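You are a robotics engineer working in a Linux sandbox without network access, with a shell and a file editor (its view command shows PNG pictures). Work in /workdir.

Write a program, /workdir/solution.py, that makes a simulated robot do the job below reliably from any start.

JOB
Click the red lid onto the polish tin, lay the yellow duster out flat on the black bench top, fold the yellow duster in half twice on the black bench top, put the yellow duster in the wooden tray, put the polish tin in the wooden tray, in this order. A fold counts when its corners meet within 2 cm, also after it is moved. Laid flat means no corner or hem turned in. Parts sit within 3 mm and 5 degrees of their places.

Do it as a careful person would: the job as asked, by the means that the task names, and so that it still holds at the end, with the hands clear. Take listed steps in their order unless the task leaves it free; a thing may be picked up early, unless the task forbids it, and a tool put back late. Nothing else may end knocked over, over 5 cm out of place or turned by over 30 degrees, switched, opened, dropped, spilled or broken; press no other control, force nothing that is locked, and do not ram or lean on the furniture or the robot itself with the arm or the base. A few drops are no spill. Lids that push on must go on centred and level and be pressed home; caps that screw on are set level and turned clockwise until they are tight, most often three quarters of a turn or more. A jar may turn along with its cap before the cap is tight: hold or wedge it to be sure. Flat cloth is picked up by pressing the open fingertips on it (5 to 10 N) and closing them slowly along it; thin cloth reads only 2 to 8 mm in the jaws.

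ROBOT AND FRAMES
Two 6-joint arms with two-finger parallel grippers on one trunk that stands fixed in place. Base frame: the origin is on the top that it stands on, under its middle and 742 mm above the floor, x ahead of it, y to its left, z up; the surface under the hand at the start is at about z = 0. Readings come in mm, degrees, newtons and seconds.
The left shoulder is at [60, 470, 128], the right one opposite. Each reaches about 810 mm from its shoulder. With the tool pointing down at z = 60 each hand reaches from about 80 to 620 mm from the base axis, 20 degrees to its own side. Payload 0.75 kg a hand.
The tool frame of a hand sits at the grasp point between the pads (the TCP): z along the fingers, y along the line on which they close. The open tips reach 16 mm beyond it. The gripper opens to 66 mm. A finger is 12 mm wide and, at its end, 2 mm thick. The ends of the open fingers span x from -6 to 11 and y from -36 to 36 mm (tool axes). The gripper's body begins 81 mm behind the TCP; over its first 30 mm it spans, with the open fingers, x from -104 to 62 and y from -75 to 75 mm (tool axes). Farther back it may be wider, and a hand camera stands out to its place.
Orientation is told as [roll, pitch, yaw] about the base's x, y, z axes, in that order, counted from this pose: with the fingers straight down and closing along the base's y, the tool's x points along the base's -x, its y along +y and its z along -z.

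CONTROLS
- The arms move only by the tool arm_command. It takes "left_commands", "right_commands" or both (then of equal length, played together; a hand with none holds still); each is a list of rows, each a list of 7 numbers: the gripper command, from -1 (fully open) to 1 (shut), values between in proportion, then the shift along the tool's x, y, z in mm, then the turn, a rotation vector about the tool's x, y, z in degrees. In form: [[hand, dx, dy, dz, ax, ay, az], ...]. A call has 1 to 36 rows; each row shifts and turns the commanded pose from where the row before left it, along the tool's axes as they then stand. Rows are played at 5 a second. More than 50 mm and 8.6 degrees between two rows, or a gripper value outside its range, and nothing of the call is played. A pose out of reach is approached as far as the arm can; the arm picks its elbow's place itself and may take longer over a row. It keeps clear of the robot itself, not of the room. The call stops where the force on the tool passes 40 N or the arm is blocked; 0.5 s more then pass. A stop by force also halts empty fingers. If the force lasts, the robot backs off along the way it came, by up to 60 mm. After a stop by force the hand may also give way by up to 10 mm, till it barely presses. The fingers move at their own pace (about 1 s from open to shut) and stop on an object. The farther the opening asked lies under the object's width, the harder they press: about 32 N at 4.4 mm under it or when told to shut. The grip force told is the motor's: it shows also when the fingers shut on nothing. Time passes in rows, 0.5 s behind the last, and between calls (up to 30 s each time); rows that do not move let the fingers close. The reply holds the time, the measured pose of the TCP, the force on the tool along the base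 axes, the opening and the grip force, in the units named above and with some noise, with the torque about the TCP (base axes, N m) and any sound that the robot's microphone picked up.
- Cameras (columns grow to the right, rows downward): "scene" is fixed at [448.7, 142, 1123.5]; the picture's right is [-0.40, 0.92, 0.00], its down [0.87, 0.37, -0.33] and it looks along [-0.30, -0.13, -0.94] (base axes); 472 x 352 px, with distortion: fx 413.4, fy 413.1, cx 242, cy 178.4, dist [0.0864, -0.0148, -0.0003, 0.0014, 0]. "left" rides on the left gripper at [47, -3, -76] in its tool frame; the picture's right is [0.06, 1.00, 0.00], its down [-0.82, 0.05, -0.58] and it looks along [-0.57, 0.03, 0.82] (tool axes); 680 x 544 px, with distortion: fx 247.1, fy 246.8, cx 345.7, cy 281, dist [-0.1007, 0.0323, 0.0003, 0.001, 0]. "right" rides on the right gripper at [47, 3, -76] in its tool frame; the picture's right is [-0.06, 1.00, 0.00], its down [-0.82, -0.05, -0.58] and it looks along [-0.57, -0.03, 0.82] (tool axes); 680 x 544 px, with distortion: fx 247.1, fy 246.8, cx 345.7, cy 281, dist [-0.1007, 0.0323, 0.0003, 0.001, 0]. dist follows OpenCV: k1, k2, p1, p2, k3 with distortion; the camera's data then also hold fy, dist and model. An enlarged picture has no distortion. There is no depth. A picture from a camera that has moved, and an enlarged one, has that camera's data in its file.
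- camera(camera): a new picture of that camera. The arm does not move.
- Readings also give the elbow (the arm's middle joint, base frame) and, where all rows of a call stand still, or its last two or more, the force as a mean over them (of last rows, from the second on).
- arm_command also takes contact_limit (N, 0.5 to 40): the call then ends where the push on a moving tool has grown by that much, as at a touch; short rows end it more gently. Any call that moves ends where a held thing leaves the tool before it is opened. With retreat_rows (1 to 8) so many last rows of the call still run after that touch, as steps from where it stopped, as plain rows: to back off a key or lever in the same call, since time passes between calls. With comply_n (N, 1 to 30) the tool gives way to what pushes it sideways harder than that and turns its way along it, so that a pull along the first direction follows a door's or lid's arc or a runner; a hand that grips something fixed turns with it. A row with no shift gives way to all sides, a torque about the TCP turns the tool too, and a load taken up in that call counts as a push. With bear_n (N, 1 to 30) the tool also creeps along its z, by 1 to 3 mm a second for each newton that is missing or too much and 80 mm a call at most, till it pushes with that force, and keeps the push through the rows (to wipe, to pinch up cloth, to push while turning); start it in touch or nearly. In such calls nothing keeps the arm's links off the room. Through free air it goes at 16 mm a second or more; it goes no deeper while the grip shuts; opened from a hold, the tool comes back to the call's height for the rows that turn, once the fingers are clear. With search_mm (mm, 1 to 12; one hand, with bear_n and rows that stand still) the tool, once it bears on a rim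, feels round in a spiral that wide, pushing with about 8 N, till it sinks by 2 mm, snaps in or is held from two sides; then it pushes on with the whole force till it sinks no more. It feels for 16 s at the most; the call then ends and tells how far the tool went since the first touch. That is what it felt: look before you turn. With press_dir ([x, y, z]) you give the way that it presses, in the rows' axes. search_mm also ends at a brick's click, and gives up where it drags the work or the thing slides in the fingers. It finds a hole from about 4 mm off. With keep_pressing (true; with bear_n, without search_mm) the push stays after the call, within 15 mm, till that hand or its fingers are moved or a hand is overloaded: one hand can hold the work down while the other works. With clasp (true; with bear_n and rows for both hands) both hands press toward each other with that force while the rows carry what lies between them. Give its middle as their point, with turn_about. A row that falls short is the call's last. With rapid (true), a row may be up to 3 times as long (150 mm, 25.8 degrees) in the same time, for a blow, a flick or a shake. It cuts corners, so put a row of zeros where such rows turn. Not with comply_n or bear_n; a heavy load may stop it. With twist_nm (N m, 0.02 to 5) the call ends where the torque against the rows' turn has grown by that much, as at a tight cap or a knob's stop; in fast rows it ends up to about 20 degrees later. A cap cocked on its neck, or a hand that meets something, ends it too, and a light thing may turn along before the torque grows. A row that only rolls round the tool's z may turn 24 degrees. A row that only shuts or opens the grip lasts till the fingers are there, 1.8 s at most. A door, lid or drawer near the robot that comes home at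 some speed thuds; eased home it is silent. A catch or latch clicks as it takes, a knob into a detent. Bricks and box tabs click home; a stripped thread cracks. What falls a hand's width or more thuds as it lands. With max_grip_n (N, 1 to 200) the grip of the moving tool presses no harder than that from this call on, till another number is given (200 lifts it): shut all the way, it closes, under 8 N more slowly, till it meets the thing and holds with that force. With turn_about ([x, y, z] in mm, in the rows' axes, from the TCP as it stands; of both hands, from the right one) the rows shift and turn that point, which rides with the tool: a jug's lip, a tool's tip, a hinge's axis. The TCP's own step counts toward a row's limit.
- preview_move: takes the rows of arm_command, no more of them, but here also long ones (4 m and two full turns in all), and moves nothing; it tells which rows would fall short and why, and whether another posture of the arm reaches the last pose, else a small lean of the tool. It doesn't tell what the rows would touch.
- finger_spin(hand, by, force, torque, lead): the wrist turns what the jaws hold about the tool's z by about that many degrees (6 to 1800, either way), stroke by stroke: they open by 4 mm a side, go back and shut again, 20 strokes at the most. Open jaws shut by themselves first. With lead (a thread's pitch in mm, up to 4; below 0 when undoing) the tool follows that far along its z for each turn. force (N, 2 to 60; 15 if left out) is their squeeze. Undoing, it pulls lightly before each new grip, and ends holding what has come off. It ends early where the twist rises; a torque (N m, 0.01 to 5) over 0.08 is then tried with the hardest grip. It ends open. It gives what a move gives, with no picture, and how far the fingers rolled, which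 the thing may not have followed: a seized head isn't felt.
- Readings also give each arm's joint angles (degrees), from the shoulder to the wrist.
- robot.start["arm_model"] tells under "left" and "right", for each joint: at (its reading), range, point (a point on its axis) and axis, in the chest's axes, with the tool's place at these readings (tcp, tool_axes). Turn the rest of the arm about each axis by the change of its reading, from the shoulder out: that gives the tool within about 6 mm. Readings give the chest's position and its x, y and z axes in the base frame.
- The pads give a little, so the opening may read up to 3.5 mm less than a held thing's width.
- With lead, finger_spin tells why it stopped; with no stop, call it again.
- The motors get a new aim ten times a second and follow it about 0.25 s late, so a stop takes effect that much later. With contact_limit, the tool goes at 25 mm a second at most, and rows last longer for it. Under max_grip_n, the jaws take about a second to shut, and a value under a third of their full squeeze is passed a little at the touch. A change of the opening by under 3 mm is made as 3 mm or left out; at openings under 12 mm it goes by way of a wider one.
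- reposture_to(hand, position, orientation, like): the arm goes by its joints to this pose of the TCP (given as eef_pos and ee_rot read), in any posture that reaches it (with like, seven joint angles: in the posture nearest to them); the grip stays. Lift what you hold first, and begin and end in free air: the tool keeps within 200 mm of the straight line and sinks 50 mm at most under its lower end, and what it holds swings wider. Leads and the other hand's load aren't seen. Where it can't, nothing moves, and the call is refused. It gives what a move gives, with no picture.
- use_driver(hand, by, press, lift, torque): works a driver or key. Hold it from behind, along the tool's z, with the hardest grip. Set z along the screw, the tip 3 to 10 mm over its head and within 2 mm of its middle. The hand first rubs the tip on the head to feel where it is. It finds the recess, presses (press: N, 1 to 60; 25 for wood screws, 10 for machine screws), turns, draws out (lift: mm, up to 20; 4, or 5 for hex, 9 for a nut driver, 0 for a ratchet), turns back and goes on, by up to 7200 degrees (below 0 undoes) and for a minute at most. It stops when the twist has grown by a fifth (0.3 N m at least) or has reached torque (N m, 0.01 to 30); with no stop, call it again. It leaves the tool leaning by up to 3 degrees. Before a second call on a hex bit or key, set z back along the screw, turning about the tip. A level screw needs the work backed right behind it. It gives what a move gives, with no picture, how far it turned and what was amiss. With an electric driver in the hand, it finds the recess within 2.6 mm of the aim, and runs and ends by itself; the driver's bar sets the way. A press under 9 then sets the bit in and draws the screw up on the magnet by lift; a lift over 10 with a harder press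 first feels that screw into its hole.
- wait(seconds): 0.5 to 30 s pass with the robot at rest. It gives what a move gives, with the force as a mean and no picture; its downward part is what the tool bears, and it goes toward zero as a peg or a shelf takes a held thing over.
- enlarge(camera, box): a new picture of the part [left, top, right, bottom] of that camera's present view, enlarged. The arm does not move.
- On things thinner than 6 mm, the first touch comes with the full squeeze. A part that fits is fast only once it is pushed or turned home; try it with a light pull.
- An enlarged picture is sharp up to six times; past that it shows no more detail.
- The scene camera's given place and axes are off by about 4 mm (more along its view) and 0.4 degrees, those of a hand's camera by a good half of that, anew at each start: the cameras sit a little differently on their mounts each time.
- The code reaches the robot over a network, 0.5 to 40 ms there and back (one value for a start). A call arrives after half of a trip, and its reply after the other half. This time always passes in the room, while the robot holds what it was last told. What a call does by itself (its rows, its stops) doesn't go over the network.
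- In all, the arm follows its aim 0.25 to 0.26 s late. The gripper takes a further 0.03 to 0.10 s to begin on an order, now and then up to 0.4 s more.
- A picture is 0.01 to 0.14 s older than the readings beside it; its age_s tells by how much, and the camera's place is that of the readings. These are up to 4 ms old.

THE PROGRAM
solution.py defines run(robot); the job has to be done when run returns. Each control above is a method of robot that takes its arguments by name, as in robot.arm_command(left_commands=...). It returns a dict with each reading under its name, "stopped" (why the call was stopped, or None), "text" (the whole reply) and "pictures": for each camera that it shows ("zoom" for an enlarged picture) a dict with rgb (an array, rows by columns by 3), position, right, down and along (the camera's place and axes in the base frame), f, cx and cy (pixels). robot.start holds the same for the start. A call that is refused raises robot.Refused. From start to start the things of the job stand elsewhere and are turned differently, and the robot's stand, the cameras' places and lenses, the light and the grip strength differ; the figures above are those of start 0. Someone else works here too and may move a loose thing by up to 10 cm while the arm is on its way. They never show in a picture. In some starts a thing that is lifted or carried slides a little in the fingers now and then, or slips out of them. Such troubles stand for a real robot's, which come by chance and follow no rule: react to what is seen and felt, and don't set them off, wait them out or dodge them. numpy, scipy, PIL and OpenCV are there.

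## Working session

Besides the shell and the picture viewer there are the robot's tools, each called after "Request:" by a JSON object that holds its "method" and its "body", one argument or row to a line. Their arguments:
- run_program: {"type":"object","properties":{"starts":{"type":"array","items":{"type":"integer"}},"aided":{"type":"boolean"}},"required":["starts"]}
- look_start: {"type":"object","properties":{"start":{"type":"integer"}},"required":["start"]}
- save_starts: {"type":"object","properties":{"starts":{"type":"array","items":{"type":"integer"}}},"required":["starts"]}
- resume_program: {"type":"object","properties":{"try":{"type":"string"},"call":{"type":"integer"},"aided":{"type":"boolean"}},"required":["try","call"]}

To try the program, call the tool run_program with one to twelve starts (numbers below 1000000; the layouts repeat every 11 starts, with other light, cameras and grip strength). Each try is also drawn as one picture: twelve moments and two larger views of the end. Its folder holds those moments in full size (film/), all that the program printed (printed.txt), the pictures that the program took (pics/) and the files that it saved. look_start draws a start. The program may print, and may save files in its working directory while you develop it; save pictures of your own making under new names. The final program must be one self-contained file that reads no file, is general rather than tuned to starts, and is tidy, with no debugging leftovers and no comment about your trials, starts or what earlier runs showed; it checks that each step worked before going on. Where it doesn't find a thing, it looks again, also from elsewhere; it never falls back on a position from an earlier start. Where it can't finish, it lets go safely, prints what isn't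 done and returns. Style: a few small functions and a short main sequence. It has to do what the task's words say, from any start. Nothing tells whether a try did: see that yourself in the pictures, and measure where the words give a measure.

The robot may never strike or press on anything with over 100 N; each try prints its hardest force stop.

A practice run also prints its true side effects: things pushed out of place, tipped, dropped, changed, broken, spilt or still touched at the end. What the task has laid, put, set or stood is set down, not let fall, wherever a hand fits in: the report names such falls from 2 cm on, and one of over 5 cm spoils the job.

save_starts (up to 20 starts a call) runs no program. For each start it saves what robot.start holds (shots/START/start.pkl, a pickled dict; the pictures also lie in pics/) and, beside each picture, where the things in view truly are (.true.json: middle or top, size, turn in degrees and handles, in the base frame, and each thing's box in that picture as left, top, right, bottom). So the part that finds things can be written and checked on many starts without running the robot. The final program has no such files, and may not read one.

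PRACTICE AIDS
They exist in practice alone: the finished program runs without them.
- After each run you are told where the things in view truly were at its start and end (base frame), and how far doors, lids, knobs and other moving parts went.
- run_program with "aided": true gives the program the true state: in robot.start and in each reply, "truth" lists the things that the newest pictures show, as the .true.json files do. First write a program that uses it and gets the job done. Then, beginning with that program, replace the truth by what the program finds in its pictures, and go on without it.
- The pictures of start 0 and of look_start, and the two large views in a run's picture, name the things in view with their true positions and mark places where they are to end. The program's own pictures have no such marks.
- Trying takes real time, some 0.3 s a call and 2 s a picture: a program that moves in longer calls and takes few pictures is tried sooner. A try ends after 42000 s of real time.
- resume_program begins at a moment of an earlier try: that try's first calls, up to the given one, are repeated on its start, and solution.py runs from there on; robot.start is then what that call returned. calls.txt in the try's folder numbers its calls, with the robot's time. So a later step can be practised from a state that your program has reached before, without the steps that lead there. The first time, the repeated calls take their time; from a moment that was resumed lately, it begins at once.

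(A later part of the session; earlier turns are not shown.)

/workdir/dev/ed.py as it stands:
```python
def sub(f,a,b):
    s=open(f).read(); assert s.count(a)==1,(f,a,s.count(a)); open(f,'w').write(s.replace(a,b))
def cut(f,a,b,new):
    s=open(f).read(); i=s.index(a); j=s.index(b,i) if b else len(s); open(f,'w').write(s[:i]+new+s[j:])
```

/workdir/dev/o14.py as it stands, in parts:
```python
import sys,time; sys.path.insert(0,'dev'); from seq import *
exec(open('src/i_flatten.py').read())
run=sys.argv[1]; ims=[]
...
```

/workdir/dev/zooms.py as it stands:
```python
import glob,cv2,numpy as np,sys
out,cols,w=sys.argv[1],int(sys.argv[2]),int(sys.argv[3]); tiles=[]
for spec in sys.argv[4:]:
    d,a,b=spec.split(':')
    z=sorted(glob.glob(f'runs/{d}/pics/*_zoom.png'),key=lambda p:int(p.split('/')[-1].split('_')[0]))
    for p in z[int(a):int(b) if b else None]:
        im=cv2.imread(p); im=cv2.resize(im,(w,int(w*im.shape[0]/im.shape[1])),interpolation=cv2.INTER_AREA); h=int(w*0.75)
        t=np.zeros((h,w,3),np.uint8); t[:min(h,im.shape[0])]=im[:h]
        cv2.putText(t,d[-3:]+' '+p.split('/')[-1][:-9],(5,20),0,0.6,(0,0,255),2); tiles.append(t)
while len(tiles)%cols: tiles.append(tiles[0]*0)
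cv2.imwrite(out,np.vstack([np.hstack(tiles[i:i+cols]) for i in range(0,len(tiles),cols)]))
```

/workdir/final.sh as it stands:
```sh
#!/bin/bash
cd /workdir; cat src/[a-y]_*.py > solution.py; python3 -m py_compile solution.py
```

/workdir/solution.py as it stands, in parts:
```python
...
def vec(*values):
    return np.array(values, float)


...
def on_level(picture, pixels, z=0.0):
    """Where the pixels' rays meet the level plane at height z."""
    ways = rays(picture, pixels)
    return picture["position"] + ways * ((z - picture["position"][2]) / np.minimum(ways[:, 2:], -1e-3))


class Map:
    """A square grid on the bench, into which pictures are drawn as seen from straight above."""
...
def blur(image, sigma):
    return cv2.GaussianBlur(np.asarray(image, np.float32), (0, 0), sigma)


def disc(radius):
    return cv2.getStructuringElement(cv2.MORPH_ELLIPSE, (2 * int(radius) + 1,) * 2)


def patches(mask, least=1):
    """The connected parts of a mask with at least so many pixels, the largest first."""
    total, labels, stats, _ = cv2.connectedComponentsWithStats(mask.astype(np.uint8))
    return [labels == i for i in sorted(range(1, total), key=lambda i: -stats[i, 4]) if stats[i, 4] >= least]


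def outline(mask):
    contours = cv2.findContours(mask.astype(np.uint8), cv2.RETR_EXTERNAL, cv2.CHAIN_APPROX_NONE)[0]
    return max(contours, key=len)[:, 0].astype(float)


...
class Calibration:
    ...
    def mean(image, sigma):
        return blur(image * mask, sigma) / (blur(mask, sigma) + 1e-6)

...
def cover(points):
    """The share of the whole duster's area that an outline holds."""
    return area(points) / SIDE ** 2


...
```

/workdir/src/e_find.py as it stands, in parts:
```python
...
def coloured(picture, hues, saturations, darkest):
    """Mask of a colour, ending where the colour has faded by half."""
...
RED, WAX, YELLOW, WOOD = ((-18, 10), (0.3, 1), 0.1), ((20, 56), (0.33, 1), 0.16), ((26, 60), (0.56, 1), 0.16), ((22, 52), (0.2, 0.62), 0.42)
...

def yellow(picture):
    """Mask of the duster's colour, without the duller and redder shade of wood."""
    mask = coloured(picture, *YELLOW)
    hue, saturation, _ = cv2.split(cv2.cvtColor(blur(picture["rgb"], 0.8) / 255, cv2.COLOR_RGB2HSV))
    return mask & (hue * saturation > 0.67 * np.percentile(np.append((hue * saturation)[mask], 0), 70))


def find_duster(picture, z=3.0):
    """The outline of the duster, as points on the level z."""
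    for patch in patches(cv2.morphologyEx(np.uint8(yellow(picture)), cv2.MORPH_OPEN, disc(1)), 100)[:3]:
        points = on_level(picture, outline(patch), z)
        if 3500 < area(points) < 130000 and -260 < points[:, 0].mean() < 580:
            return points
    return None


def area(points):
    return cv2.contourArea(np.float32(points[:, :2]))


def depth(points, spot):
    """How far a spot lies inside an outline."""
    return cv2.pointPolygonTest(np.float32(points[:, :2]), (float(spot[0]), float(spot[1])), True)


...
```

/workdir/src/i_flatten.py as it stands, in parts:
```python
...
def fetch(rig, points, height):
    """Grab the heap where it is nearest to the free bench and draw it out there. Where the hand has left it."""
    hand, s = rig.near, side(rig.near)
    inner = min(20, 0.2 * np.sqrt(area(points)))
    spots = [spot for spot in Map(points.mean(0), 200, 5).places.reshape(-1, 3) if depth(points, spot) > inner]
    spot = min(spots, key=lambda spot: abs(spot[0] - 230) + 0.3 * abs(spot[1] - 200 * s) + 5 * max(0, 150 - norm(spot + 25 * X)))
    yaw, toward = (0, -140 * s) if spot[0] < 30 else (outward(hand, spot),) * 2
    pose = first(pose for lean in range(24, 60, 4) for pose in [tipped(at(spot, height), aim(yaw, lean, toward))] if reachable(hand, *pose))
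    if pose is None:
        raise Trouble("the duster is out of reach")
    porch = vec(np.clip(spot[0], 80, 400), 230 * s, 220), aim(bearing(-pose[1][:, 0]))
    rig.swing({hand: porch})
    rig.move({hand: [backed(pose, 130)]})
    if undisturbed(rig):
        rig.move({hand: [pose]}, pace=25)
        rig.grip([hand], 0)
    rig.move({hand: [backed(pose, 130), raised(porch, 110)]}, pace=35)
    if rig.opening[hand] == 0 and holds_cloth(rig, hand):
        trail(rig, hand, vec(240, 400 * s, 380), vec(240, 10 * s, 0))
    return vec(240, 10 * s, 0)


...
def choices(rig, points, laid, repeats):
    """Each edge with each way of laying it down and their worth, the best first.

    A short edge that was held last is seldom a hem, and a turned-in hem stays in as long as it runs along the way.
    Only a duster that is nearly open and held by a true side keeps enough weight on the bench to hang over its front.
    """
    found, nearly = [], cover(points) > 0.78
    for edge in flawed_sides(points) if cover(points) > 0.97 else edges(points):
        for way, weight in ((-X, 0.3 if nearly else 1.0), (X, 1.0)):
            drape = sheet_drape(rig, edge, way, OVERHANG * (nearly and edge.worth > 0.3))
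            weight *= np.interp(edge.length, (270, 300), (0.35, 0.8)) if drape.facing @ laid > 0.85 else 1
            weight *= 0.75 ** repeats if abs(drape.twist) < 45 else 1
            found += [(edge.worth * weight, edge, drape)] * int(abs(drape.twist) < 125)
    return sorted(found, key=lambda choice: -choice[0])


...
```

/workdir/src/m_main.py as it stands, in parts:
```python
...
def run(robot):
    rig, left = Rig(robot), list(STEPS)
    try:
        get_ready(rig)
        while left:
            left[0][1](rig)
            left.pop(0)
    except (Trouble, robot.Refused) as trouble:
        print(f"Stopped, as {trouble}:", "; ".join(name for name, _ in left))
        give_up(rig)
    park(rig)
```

View /workdir/v/z.png

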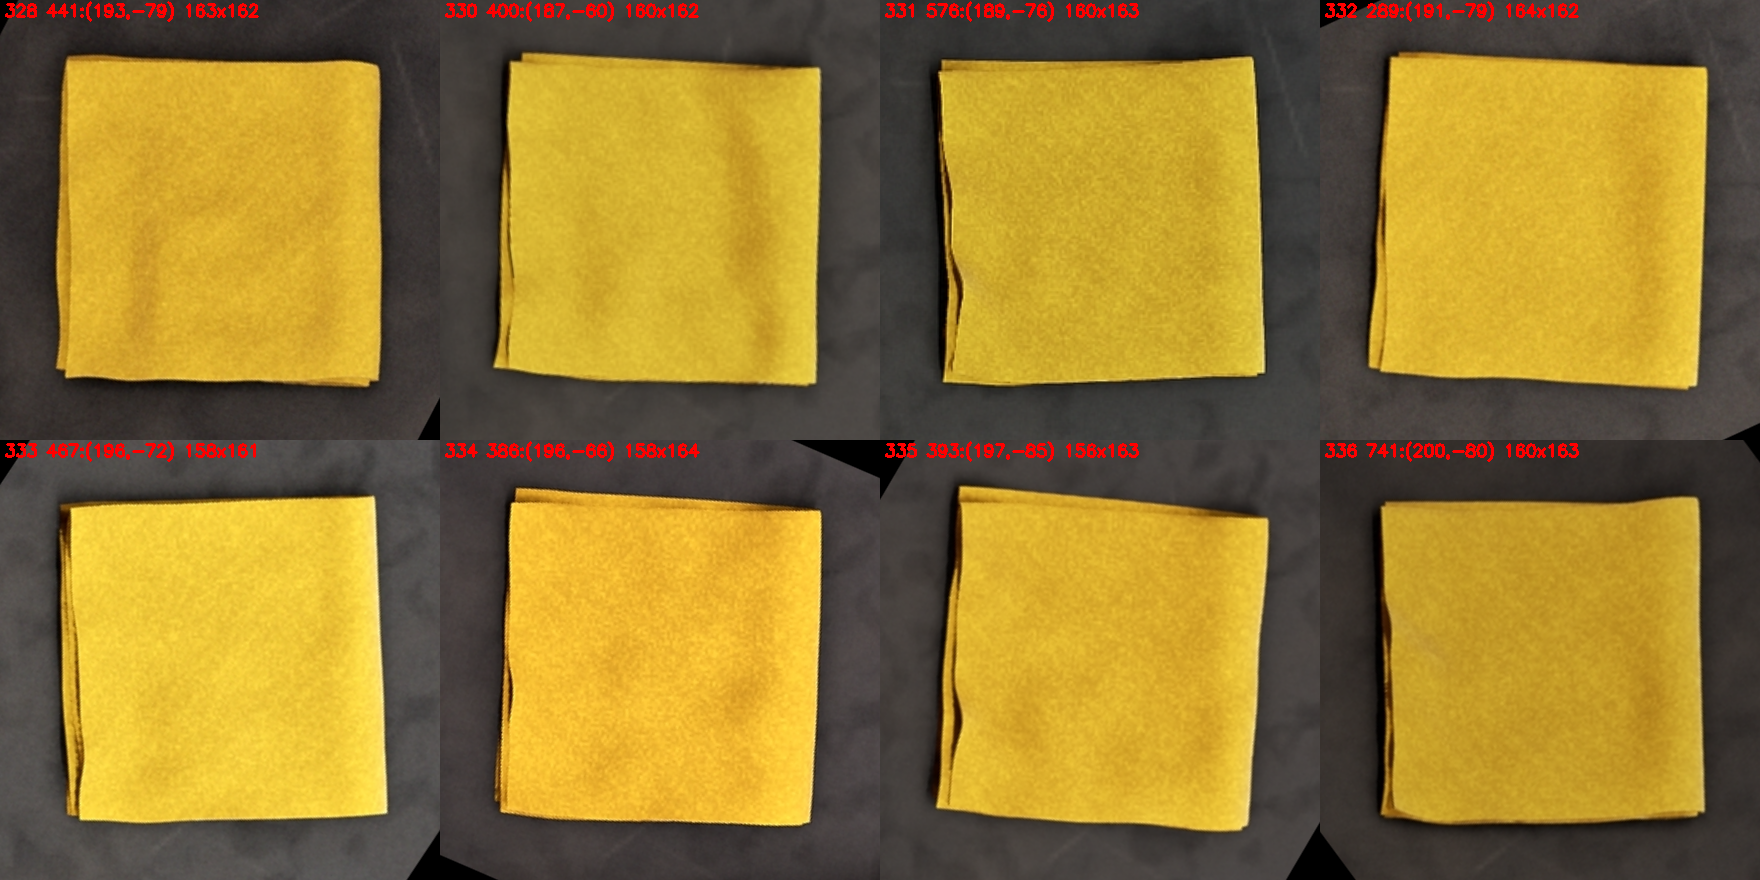

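```bash
cd /workdir && cp -r src old/src_080 && grep -n "def patches" -A8 src/*.py && python3 - <<'E'
import sys; sys.path.insert(0,'dev')
from ed import sub
sub('src/e_find.py','''def yellow(picture):
    """Mask of the duster's colour, without the duller and redder shade of wood."""
    mask = coloured(picture, *YELLOW)
    hue, saturation, _ = cv2.split(cv2.cvtColor(blur(picture["rgb"], 0.8) / 255, cv2.COLOR_RGB2HSV))
    return mask & (hue * saturation > 0.67 * np.percentile(np.append((hue * saturation)[mask], 0), 70))


def find_duster(picture, z=3.0):
    """The outline of the duster, as points on the level z."""
    for patch in patches(cv2.morphologyEx(np.uint8(yellow(picture)), cv2.MORPH_OPEN, disc(1)), 100)[:3]:
        points = on_level(picture, outline(patch), z)
        if 3500 < area(points) < 130000 and -260 < points[:, 0].mean() < 580:
''','''def find_duster(picture, z=3.0):
    """The outline of the duster, as points on the level z. Its tone tells it from wood, which is duller and redder."""
    hue, saturation, _ = cv2.split(cv2.cvtColor(blur(picture["rgb"], 0.8) / 255, cv2.COLOR_RGB2HSV))
    tone, mask = hue * saturation, coloured(picture, *YELLOW)
    mask &= tone > 0.67 * np.percentile(np.append(tone[mask], 0), 70)
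    for patch in patches(cv2.morphologyEx(np.uint8(mask), cv2.MORPH_OPEN, disc(1)), 100)[:3]:
        points = on_level(picture, outline(patch), z)
        if np.median(tone[patch > 0]) > 24 and 3500 < area(points) < 130000 and -260 < points[:, 0].mean() < 580:
''')
sub('src/i_flatten.py','''OVERHANG * (nearly and edge.worth > 0.3))''','''OVERHANG * (cover(points) > 0.9 and edge.worth > 0.3))''')
sub('src/i_flatten.py','''Only a duster that is nearly open and held''','''Only a duster that is all but open and held''')
sub('src/i_flatten.py','''    inner = min(20, 0.2 * np.sqrt(area(points)))
    spots = [spot for spot in Map(points.mean(0), 200, 5).places.reshape(-1, 3) if depth(points, spot) > inner]
''','''    spots = Map(points.mean(0), 200, 5).places.reshape(-1, 3)
    depths = vec(*(depth(points, spot) for spot in spots))
    spots = spots[depths >= min(20, 0.2 * np.sqrt(area(points)), depths.max())]
''')
sub('src/m_main.py','''    except (Trouble, robot.Refused) as trouble:''','''    except Exception as trouble:''')
E
./final.sh; cat > dev/tones2.py <<'E'
import glob,cv2,numpy as np,sys,json,runpy
from multiprocessing import Pool
G=runpy.run_path('/workdir/solution.py')['run'].__globals__
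O=runpy.run_path('/workdir/runs/080_start328/solution.py')['run'].__globals__
def load(p):
    d=json.load(open(p[:-4]+'.json')); d={k:(np.array(v,float) if isinstance(v,list) else v) for k,v in d.items()}; d['rgb']=cv2.imread(p)[...,::-1].copy(); d['camera']='scene'; return d
def med(pic):
    m=O['yellow'](pic); h,s,_=cv2.split(cv2.cvtColor(G['blur'](pic['rgb'],0.8)/255,cv2.COLOR_RGB2HSV))
    P=G['patches'](cv2.morphologyEx(np.uint8(m),cv2.MORPH_OPEN,G['disc'](1)),100)
    return float(np.median((h*s)[P[0]>0])) if P else None
def wood(pic):
    m=G['coloured'](pic,*G['WOOD']); h,s,_=cv2.split(cv2.cvtColor(G['blur'](pic['rgb'],0.8)/255,cv2.COLOR_RGB2HSV))
    m&=(s>0.5)&(h>26); return round(float(np.median((h*s)[m])),1) if m.sum()>100 else None
def one(d):
    z=sorted(glob.glob(d+'/pics/*_zoom.png'),key=lambda p:int(p.split('/')[-1].split('_')[0]))[4:]; z=z[:4]+z[-5:]
    z+=[d+'/pics/000_scene.png'] if glob.glob(d+'/pics/000_scene.png') else sorted(glob.glob(d+'/pics/*_scene.png'))[:1]
    diff=[];T=[]
    for p in z:
        pic=load(p); a,b=G['find_duster'](pic),O['find_duster'](pic); T.append(med(pic))
        if (a is None)!=(b is None) or (a is not None and a.shape!=b.shape): diff.append(p.split('/')[-1])
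    return d[5:],round(min(t for t in T if t),1),wood(load(z[-1])),diff
with Pool(4) as P:
    for r in P.map(one,sorted(glob.glob('runs/080_*')+glob.glob('runs/077_*')+glob.glob('runs/069_*'))): print(r)
E
python3 dev/tones2.py; python3 dev/zooms.py v/z.png 4 440 080_start331:-6: 080_start336:-6:
```

```text
src/a_geometry.py:217:def patches(mask, least=1):
src/a_geometry.py-218-    """The connected parts of a mask with at least so many pixels, the largest first."""
src/a_geometry.py-219-    total, labels, stats, _ = cv2.connectedComponentsWithStats(mask.astype(np.uint8))
src/a_geometry.py-220-    return [labels == i for i in sorted(range(1, total), key=lambda i: -stats[i, 4]) if stats[i, 4] >= least]
src/a_geometry.py-221-
src/a_geometry.py-222-
src/a_geometry.py-223-def outline(mask):
src/a_geometry.py-224-    contours = cv2.findContours(mask.astype(np.uint8), cv2.RETR_EXTERNAL, cv2.CHAIN_APPROX_NONE)[0]
src/a_geometry.py-225-    return max(contours, key=len)[:, 0].astype(float)
('069_start300', 32.2, 16.0, [])
('069_start301', 31.9, 22.6, [])
('069_start302', 29.0, 15.3, [])
('069_start303', 31.6, 16.3, [])
('069_start305', 32.1, 17.1, [])
('069_start306', 33.9, 17.8, [])
('069_start307', 31.7, 21.8, [])
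('069_start308', 32.0, 21.4, [])
('069_start309', 33.2, 18.7, [])
('069_start310', 29.2, 15.3, [])
('069_start311', 32.0, 16.1, [])
('069_start312', 32.7, 24.3, [])
('077_start313', 30.4, 15.1, [])
('077_start314', 32.0, 16.6, [])
('077_start316', 32.0, 17.9, [])
('077_start317', 34.5, 22.7, [])
('077_start318', 32.9, 17.3, [])
('077_start319', 31.8, 18.1, [])
('077_start320', 31.6, 16.0, [])
('077_start321', 32.1, 16.4, [])
('077_start322', 32.7, 16.4, [])
('077_start323', 31.1, 16.1, [])
('077_start324', 31.4, 16.2, [])
('077_start325', 31.7, 16.4, [])
('080_start327', 17.4, 17.2, ['1004_zoom.png'])
('080_start328', 30.4, 16.3, [])
('080_start329', 15.8, 15.6, [])
('080_start330', 32.2, 17.5, [])
('080_start331', 32.8, 17.7, [])
('080_start332', 31.2, 16.3, [])
('080_start333', 33.1, 16.7, [])
('080_start334', 30.0, 15.1, [])
('080_start335', 31.4, 16.5, [])
('080_start336', 32.0, 16.8, [])
('080_start337', 31.2, 16.0, [])
```

View /workdir/v/z.png

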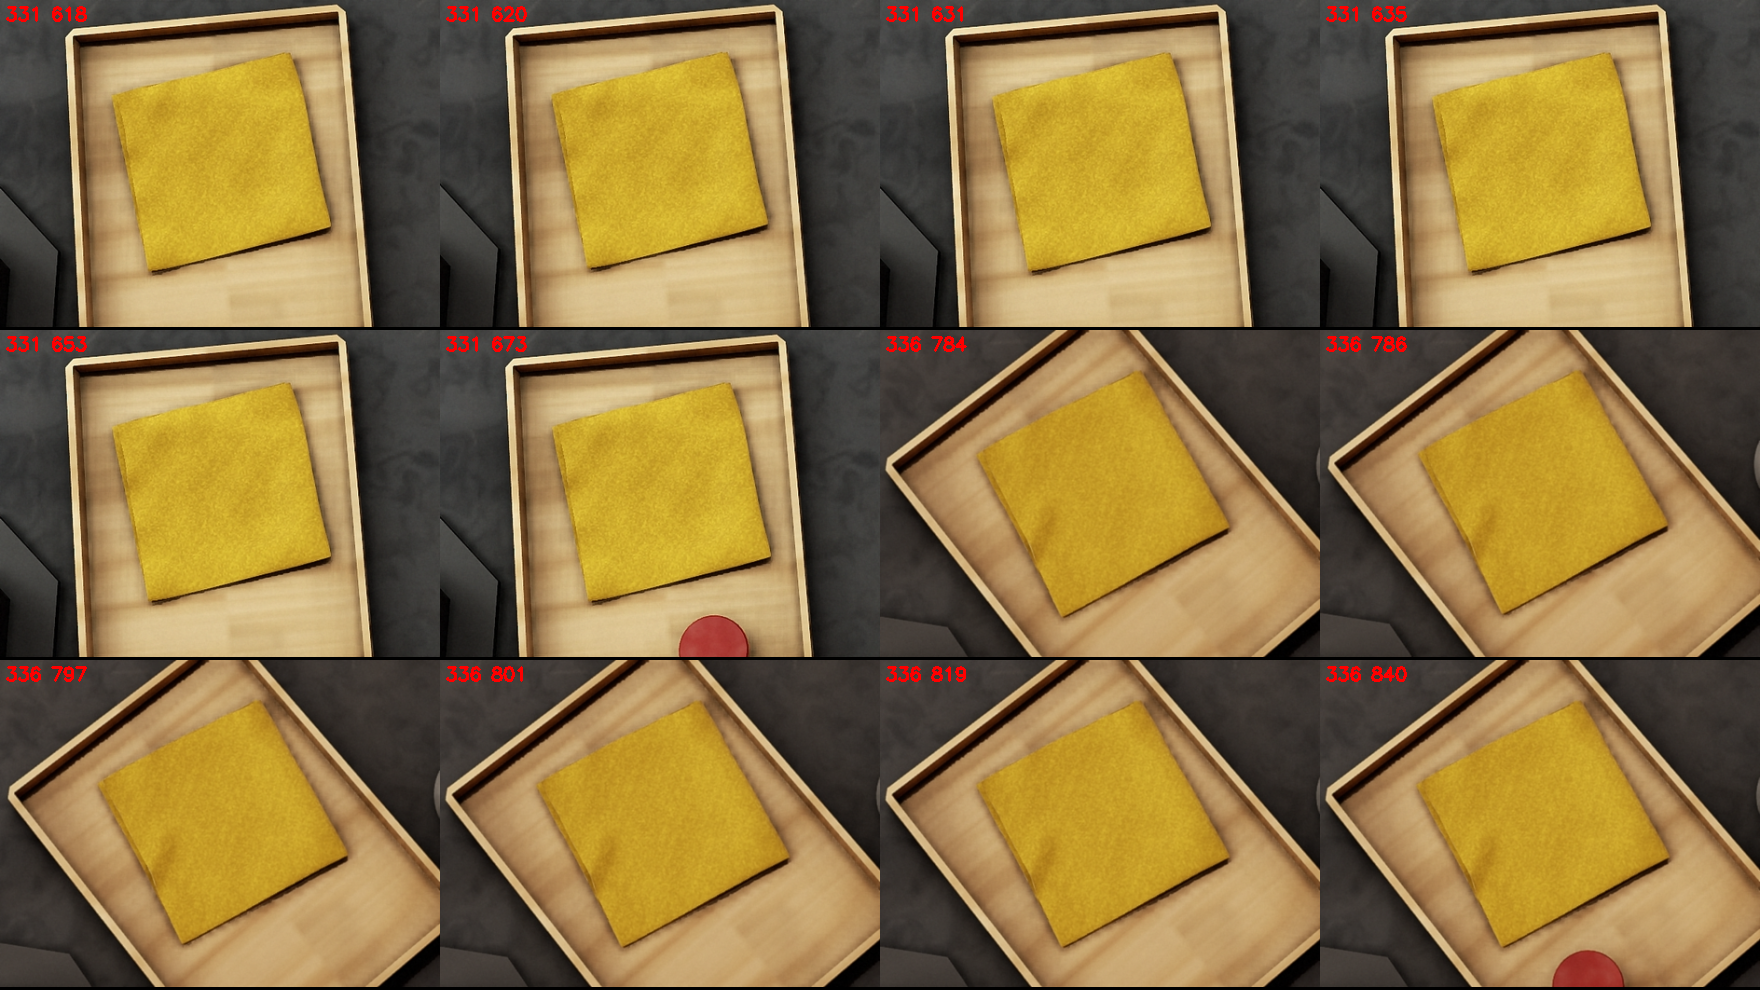

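```bash
cd /workdir && sed -i 's/tone\[patch > 0\]/tone[patch]/' src/e_find.py && ./final.sh && python3 - <<'E'
import glob,cv2,numpy as np,json,runpy,types
G=runpy.run_path('/workdir/solution.py')['run'].__globals__
def load(p):
    d=json.load(open(p[:-4]+'.json')); d={k:(np.array(v,float) if isinstance(v,list) else v) for k,v in d.items()}; d['rgb']=cv2.imread(p)[...,::-1].copy(); d['camera']='scene'; return d
rig=types.SimpleNamespace(near='right',far='left')
for p in ('080_start329/pics/393_zoom','080_start327/pics/191_zoom','080_start329/pics/362_zoom'):
    P=G['evened'](G['find_duster'](load(f'runs/{p}.png'))); print(p,round(G['cover'](P),2),[d.drag for w,e,d in G['choices'](rig,P,np.zeros(3),0)[:4]])
for p in ['080_start329/pics/435_left','080_start329/pics/434_scene','080_start327/pics/222_left','080_start327/pics/223_zoom']: print(p,G['find_duster'](load(f'runs/{p}.png')))
# fetch reaches its first move with a heap and with a sliver
class Moved(Exception): pass
def swing(g): raise Moved(g)
rig.swing=swing
for P in (G['evened'](G['find_duster'](load('runs/080_start329/pics/111_zoom.png'),20)), G['evened'](np.array([[x,-100+y,0.] for x,y in [(100+i,0) for i in range(300)]+[(400-i,14) for i in range(300)]]))):
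    try: G['fetch'](rig,P,6)
    except Moved as m: print('moves to',m.args[0]['right'][0])
E
diff runs/080_start328/solution.py solution.py
```

```text
080_start329/pics/393_zoom 0.84 [24.0, 24.0, 24.0, 24.0]
080_start327/pics/191_zoom 0.8 [24.0, 24.0, 24.0, 24.0]
080_start329/pics/362_zoom 0.79 [24.0, 24.0, 24.0, 24.0]
080_start329/pics/435_left None
080_start329/pics/434_scene None
080_start327/pics/222_left None
080_start327/pics/223_zoom None
moves to [  80. -230.  220.]
moves to [ 230.92623232 -230.          220.        ]
633,639d632
< def yellow(picture):
<     """Mask of the duster's colour, without the duller and redder shade of wood."""
<     mask = coloured(picture, *YELLOW)
<     hue, saturation, _ = cv2.split(cv2.cvtColor(blur(picture["rgb"], 0.8) / 255, cv2.COLOR_RGB2HSV))
<     return mask & (hue * saturation > 0.67 * np.percentile(np.append((hue * saturation)[mask], 0), 70))
< 
< 
641,642c634,638
<     """The outline of the duster, as points on the level z."""
<     for patch in patches(cv2.morphologyEx(np.uint8(yellow(picture)), cv2.MORPH_OPEN, disc(1)), 100)[:3]:
---
>     """The outline of the duster, as points on the level z. Its tone tells it from wood, which is duller and redder."""
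>     hue, saturation, _ = cv2.split(cv2.cvtColor(blur(picture["rgb"], 0.8) / 255, cv2.COLOR_RGB2HSV))
>     tone, mask = hue * saturation, coloured(picture, *YELLOW)
>     mask &= tone > 0.67 * np.percentile(np.append(tone[mask], 0), 70)
>     for patch in patches(cv2.morphologyEx(np.uint8(mask), cv2.MORPH_OPEN, disc(1)), 100)[:3]:
644c640
<         if 3500 < area(points) < 130000 and -260 < points[:, 0].mean() < 580:
---
>         if np.median(tone[patch]) > 24 and 3500 < area(points) < 130000 and -260 < points[:, 0].mean() < 580:
1169,1170c1165,1167
<     inner = min(20, 0.2 * np.sqrt(area(points)))
<     spots = [spot for spot in Map(points.mean(0), 200, 5).places.reshape(-1, 3) if depth(points, spot) > inner]
---
>     spots = Map(points.mean(0), 200, 5).places.reshape(-1, 3)
>     depths = vec(*(depth(points, spot) for spot in spots))
>     spots = spots[depths >= min(20, 0.2 * np.sqrt(area(points)), depths.max())]
1223c1220
<     Only a duster that is nearly open and held by a true side keeps enough weight on the bench to hang over its front.
---
>     Only a duster that is all but open and held by a true side keeps enough weight on the bench to hang over its front.
1228c1225
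<             drape = sheet_drape(rig, edge, way, OVERHANG * (nearly and edge.worth > 0.3))
---
>             drape = sheet_drape(rig, edge, way, OVERHANG * (cover(points) > 0.9 and edge.worth > 0.3))
1860c1857
<     except (Trouble, robot.Refused) as trouble:
---
>     except Exception as trouble:
```

Request:
{"method": "run_program", "body": {
  "starts": [338,339,340,341,342,343,344,345,346,347]
}}

```text
start 338: the program ran to its end; ended at 1501 s after 1045 calls; force stops 0; side effects: none; picture: runs/082_start338/film.png
truly, at the start (base frame, mm): polish tin middle [337.0, -382.0, 18.0], turned -163.0 degrees; polish tin lid middle [313.0, -189.0, 7.0], turned -130.0 degrees; yellow duster middle [-141.0, -80.0, 25.0], its own corners [[-93.0, -109.0, 1.0], [-103.0, 23.0, 2.0], [-108.0, -115.0, 35.0], [-178.0, -186.0, 1.0]], 20% lying open; black bench top top [90.0, 0.0, 0.0], turned 90.0 degrees; wooden tray top [132.0, 213.0, 6.0], turned 95.0 degrees; wooden tray middle [132.0, 213.0, 14.0], turned 95.0 degrees
truly, at the end (base frame, mm): polish tin middle [28.0, 162.0, 24.0], turned -97.0 degrees; polish tin lid middle [28.0, 162.0, 39.0], turned -94.0 degrees; yellow duster middle [170.0, 220.0, 10.0], its own corners [[234.0, 298.0, 23.0], [236.0, 301.0, 7.0], [233.0, 301.0, 9.0], [233.0, 301.0, 17.0]], 26% lying open; black bench top top [90.0, 0.0, 0.0], turned 90.0 degrees; wooden tray top [132.0, 213.0, 6.0], turned 95.0 degrees; wooden tray middle [132.0, 213.0, 14.0], turned 95.0 degrees

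start 339: the program ran to its end; ended at 534 s after 408 calls; force stops 0; side effects: none; picture: runs/082_start339/film.png
truly, at the start (base frame, mm): polish tin middle [309.0, -303.0, 18.0], turned 141.0 degrees; polish tin lid middle [295.0, -422.0, 7.0], turned -18.0 degrees; yellow duster middle [-132.0, -76.0, 25.0], its own corners [[-83.0, -110.0, 1.0], [-99.0, 26.0, 2.0], [-110.0, -138.0, 14.0], [-179.0, -189.0, 1.0]], 20% lying open; black bench top top [90.0, 0.0, 0.0], turned 90.0 degrees; wooden tray top [206.0, 222.0, 6.0], turned 104.0 degrees; wooden tray middle [206.0, 222.0, 14.0], turned 104.0 degrees
truly, at the end (base frame, mm): polish tin middle [299.0, 299.0, 24.0], turned -168.0 degrees; polish tin lid middle [299.0, 299.0, 39.0], turned 55.0 degrees; yellow duster middle [198.0, 222.0, 10.0], its own corners [[248.0, 315.0, 12.0], [248.0, 312.0, 11.0], [249.0, 314.0, 7.0], [249.0, 310.0, 17.0]], 26% lying open; black bench top top [90.0, 0.0, 0.0], turned 90.0 degrees; wooden tray top [206.0, 222.0, 6.0], turned 104.0 degrees; wooden tray middle [206.0, 222.0, 14.0], turned 104.0 degrees

start 340: the program ran to its end; ended at 927 s after 671 calls; force stops 0; side effects: none; picture: runs/082_start340/film.png
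truly, at the start (base frame, mm): polish tin middle [343.0, -267.0, 18.0], turned 96.0 degrees; polish tin lid middle [268.0, -511.0, 7.0], turned 130.0 degrees; yellow duster middle [-189.0, -143.0, 22.0], its own corners [[-142.0, -154.0, 1.0], [-171.0, -23.0, 1.0], [-146.0, -175.0, 12.0], [-155.0, -261.0, 1.0]], 23% lying open; black bench top top [90.0, -100.0, 0.0], turned 90.0 degrees; wooden tray top [189.0, 247.0, 6.0], turned 99.0 degrees; wooden tray middle [189.0, 247.0, 14.0], turned 99.0 degrees
truly, at the end (base frame, mm): polish tin middle [291.0, 310.0, 24.0], turned 148.0 degrees; polish tin lid middle [291.0, 310.0, 39.0], turned -131.0 degrees; yellow duster middle [183.0, 243.0, 12.0], its own corners [[239.0, 329.0, 16.0], [238.0, 321.0, 22.0], [239.0, 330.0, 7.0], [240.0, 329.0, 15.0]], 26% lying open; black bench top top [90.0, -100.0, 0.0], turned 90.0 degrees; wooden tray top [189.0, 247.0, 6.0], turned 99.0 degrees; wooden tray middle [189.0, 247.0, 14.0], turned 99.0 degrees

start 341: the program ran to its end; ended at 685 s after 513 calls; force stops 0; side effects: none; picture: runs/082_start341/film.png
truly, at the start (base frame, mm): polish tin middle [277.0, -281.0, 18.0], turned 155.0 degrees; polish tin lid middle [351.0, -390.0, 7.0], turned 147.0 degrees; yellow duster middle [-152.0, -170.0, 23.0], its own corners [[-109.0, -198.0, 1.0], [-106.0, -56.0, 2.0], [-104.0, -203.0, 45.0], [-201.0, -278.0, 1.0]], 23% lying open; black bench top top [90.0, -100.0, 0.0], turned 90.0 degrees; wooden tray top [218.0, 224.0, 6.0], turned 96.0 degrees; wooden tray middle [218.0, 224.0, 14.0], turned 96.0 degrees
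truly, at the end (base frame, mm): polish tin middle [319.0, 286.0, 24.0], turned -161.0 degrees; polish tin lid middle [319.0, 286.0, 39.0], turned -143.0 degrees; yellow duster middle [190.0, 221.0, 10.0], its own corners [[250.0, 311.0, 11.0], [246.0, 308.0, 9.0], [245.0, 307.0, 7.0], [250.0, 308.0, 13.0]], 26% lying open; black bench top top [90.0, -100.0, 0.0], turned 90.0 degrees; wooden tray top [218.0, 224.0, 6.0], turned 96.0 degrees; wooden tray middle [218.0, 224.0, 14.0], turned 96.0 degrees

start 342: the program ran to its end; ended at 1639 s after 1155 calls; force stops 0; side effects: none; picture: runs/082_start342/film.png
truly, at the start (base frame, mm): polish tin middle [333.0, -314.0, 18.0], turned 115.0 degrees; polish tin lid middle [254.0, -461.0, 7.0], turned 87.0 degrees; yellow duster middle [-141.0, -60.0, 23.0], its own corners [[-80.0, -84.0, 1.0], [-99.0, 50.0, 2.0], [-107.0, -101.0, 10.0], [-190.0, -171.0, 1.0]], 22% lying open; black bench top top [90.0, 0.0, 0.0], turned 90.0 degrees; wooden tray top [145.0, 232.0, 6.0], turned 97.0 degrees; wooden tray middle [145.0, 232.0, 14.0], turned 97.0 degrees
truly, at the end (base frame, mm): polish tin middle [39.0, 183.0, 24.0], turned 169.0 degrees; polish tin lid middle [39.0, 183.0, 39.0], turned 165.0 degrees; yellow duster middle [179.0, 237.0, 11.0], its own corners [[235.0, 325.0, 18.0], [235.0, 322.0, 16.0], [224.0, 328.0, 8.0], [244.0, 317.0, 7.0]], 26% lying open; black bench top top [90.0, 0.0, 0.0], turned 90.0 degrees; wooden tray top [145.0, 232.0, 6.0], turned 97.0 degrees; wooden tray middle [145.0, 232.0, 14.0], turned 97.0 degrees

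start 343: the program ran to its end; ended at 736 s after 526 calls; force stops 0; side effects: none; picture: runs/082_start343/film.png
truly, at the start (base frame, mm): polish tin middle [290.0, -128.0, 18.0], turned 77.0 degrees; polish tin lid middle [280.0, -232.0, 7.0], turned 141.0 degrees; yellow duster middle [-142.0, -60.0, 20.0], its own corners [[-95.0, -93.0, 1.0], [-82.0, 40.0, 2.0], [-134.0, -115.0, 33.0], [-145.0, -173.0, 1.0]], 24% lying open; black bench top top [90.0, 0.0, 0.0], turned 90.0 degrees; wooden tray top [203.0, 213.0, 6.0], turned 86.0 degrees; wooden tray middle [203.0, 213.0, 14.0], turned 86.0 degrees
truly, at the end (base frame, mm): polish tin middle [309.0, 163.0, 24.0], turned 107.0 degrees; polish tin lid middle [309.0, 163.0, 39.0], turned 180.0 degrees; yellow duster middle [187.0, 215.0, 11.0], its own corners [[272.0, 278.0, 17.0], [271.0, 272.0, 17.0], [275.0, 273.0, 7.0], [271.0, 270.0, 10.0]], 26% lying open; black bench top top [90.0, 0.0, 0.0], turned 90.0 degrees; wooden tray top [203.0, 213.0, 6.0], turned 86.0 degrees; wooden tray middle [203.0, 213.0, 14.0], turned 86.0 degrees

start 344: the program ran to its end; ended at 707 s after 511 calls; force stops 0; side effects: none; picture: runs/082_start344/film.png
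truly, at the start (base frame, mm): polish tin middle [287.0, -219.0, 18.0], turned -111.0 degrees; polish tin lid middle [325.0, -465.0, 7.0], turned -121.0 degrees; yellow duster middle [-170.0, -111.0, 25.0], its own corners [[-115.0, -114.0, 1.0], [-190.0, -9.0, 2.0], [-115.0, -146.0, 24.0], [-171.0, -222.0, 1.0]], 18% lying open; black bench top top [90.0, -100.0, 0.0], turned 90.0 degrees; wooden tray top [78.0, 219.0, 6.0], turned 95.0 degrees
truly, at the end (base frame, mm): polish tin middle [-21.0, 250.0, 24.0], turned -71.0 degrees; polish tin lid middle [-21.0, 250.0, 39.0], turned -34.0 degrees; yellow duster middle [118.0, 212.0, 10.0], its own corners [[195.0, 283.0, 7.0], [116.0, 210.0, 15.0], [204.0, 281.0, 14.0], [196.0, 279.0, 8.0]], 27% lying open; black bench top top [90.0, -100.0, 0.0], turned 90.0 degrees; wooden tray top [86.0, 213.0, 6.0], turned 96.0 degrees; wooden tray middle [86.0, 213.0, 14.0], turned 96.0 degrees

start 345: the program ran to its end; ended at 629 s after 457 calls; force stops 0; side effects: none; picture: runs/082_start345/film.png
truly, at the start (base frame, mm): polish tin middle [315.0, -193.0, 18.0], turned 44.0 degrees; polish tin lid middle [216.0, -525.0, 7.0], turned -7.0 degrees; yellow duster middle [-140.0, -101.0, 24.0], its own corners [[-86.0, -123.0, 1.0], [-107.0, 2.0, 2.0], [-109.0, -140.0, 25.0], [-179.0, -208.0, 1.0]], 19% lying open; black bench top top [90.0, -100.0, 0.0], turned 90.0 degrees; wooden tray top [213.0, 179.0, 6.0], turned 85.0 degrees; wooden tray middle [213.0, 179.0, 14.0], turned 85.0 degrees
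truly, at the end (base frame, mm): polish tin middle [338.0, 215.0, 24.0], turned 82.0 degrees; polish tin lid middle [338.0, 215.0, 39.0], turned 110.0 degrees; yellow duster middle [194.0, 181.0, 10.0], its own corners [[268.0, 254.0, 13.0], [279.0, 243.0, 12.0], [280.0, 241.0, 11.0], [268.0, 249.0, 16.0]], 27% lying open; black bench top top [90.0, -100.0, 0.0], turned 90.0 degrees; wooden tray top [223.0, 180.0, 6.0], turned 84.0 degrees; wooden tray middle [223.0, 180.0, 14.0], turned 84.0 degrees

start 346: the program ran to its end; ended at 909 s after 644 calls; force stops 0; side effects: none; picture: runs/082_start346/film.png
truly, at the start (base frame, mm): polish tin middle [343.0, -540.0, 18.0], turned 112.0 degrees; polish tin lid middle [269.0, -383.0, 7.0], turned -113.0 degrees; yellow duster middle [-134.0, -170.0, 24.0], its own corners [[-75.0, -199.0, 1.0], [-100.0, -77.0, 2.0], [-114.0, -216.0, 42.0], [-145.0, -284.0, 1.0]], 21% lying open; black bench top top [90.0, -100.0, 0.0], turned 90.0 degrees; wooden tray top [188.0, 238.0, 6.0], turned 107.0 degrees; wooden tray middle [188.0, 238.0, 14.0], turned 107.0 degrees
truly, at the end (base frame, mm): polish tin middle [275.0, 318.0, 24.0], turned -166.0 degrees; polish tin lid middle [275.0, 318.0, 39.0], turned -69.0 degrees; yellow duster middle [165.0, 219.0, 10.0], its own corners [[209.0, 314.0, 17.0], [208.0, 312.0, 15.0], [209.0, 315.0, 7.0], [209.0, 307.0, 26.0]], 27% lying open; black bench top top [90.0, -100.0, 0.0], turned 90.0 degrees; wooden tray top [188.0, 238.0, 6.0], turned 107.0 degrees; wooden tray middle [188.0, 238.0, 14.0], turned 107.0 degrees

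start 347: the program ran to its end; ended at 694 s after 502 calls; force stops 1, the hardest at 40 N; side effects: none; picture: runs/082_start347/film.png
truly, at the start (base frame, mm): polish tin middle [251.0, -212.0, 18.0], turned 168.0 degrees; polish tin lid middle [300.0, -333.0, 7.0], turned -88.0 degrees; yellow duster middle [-196.0, -110.0, 25.0], its own corners [[-164.0, -148.0, 1.0], [-145.0, -19.0, 2.0], [-147.0, -116.0, 59.0], [-212.0, -218.0, 7.0]], 18% lying open; black bench top top [90.0, -100.0, 0.0], turned 90.0 degrees; wooden tray top [73.0, 220.0, 6.0], turned 91.0 degrees
truly, at the end (base frame, mm): polish tin middle [-29.0, 264.0, 24.0], turned -164.0 degrees; polish tin lid middle [-29.0, 264.0, 39.0], turned -77.0 degrees; yellow duster middle [111.0, 216.0, 10.0], its own corners [[200.0, 272.0, 13.0], [201.0, 273.0, 7.0], [200.0, 274.0, 8.0], [198.0, 274.0, 10.0]], 26% lying open; black bench top top [90.0, -100.0, 0.0], turned 90.0 degrees; wooden tray top [76.0, 217.0, 6.0], turned 91.0 degrees; wooden tray middle [76.0, 217.0, 14.0], turned 91.0 degrees
```

```bash
cd /workdir && python3 dev/packets.py 082 && cp v/z.png v/pk.png && python3 dev/zooms.py v/z.png 5 380 082_start344:-13:-3 082_start342:-13:-3 082_start346:-9:-4
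```

```text
338 929:(263,-178) 160x318 942:(265,-85) 319x157 953:(275,-84) 316x158 968:(191,-87) 159x162 982:(190,-86) 159x162 994:(351,-6) 164x159 1005:(355,-2) 164x160
339 293:(261,-168) 160x320 306:(270,-72) 317x159 317:(273,-70) 315x159 333:(188,-70) 158x163 347:(188,-69) 159x163 359:(350,28) 165x161 375:(201,230) 162x163
340 540:(258,-186) 161x324 553:(265,-91) 318x159 564:(269,-90) 315x159 579:(186,-83) 159x163 593:(185,-82) 159x162 605:(348,23) 165x159 616:(347,18) 164x160
341 410:(266,-178) 160x317 423:(278,-81) 314x159 438:(194,-73) 160x167 452:(193,-72) 160x166 464:(359,8) 166x163 480:(201,217) 163x161 482:(201,217) 163x161
342 1049:(257,-162) 159x325 1062:(272,-69) 320x159 1073:(275,-67) 319x159 1089:(196,-65) 161x160 1103:(195,-63) 162x160 1115:(355,37) 162x161 1131:(184,244) 158x167
343 417:(250,-165) 159x316 430:(261,-73) 313x156 441:(266,-72) 309x157 457:(190,-67) 157x159 471:(189,-66) 157x158 483:(347,-9) 162x157 499:(180,221) 160x159
344 404:(266,-173) 160x318 417:(277,-74) 315x158 428:(278,-72) 315x157 444:(194,-66) 160x166 458:(193,-65) 160x166 470:(356,32) 164x162 485:(121,209) 165x162
345 349:(267,-173) 161x322 362:(276,-78) 321x160 373:(280,-75) 318x159 389:(197,-68) 162x168 403:(195,-65) 162x168 415:(360,-46) 165x160 431:(198,186) 172x162
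346 512:(262,-184) 160x318 525:(272,-89) 317x158 536:(274,-88) 316x158 551:(190,-83) 158x160 565:(190,-83) 158x160 577:(361,24) 158x159 591:(351,15) 159x159
347 400:(254,-172) 160x317 413:(263,-79) 315x158 424:(267,-76) 314x158 439:(189,-76) 158x160 453:(189,-76) 159x160 465:(344,30) 160x160 481:(102,215) 161x162
```

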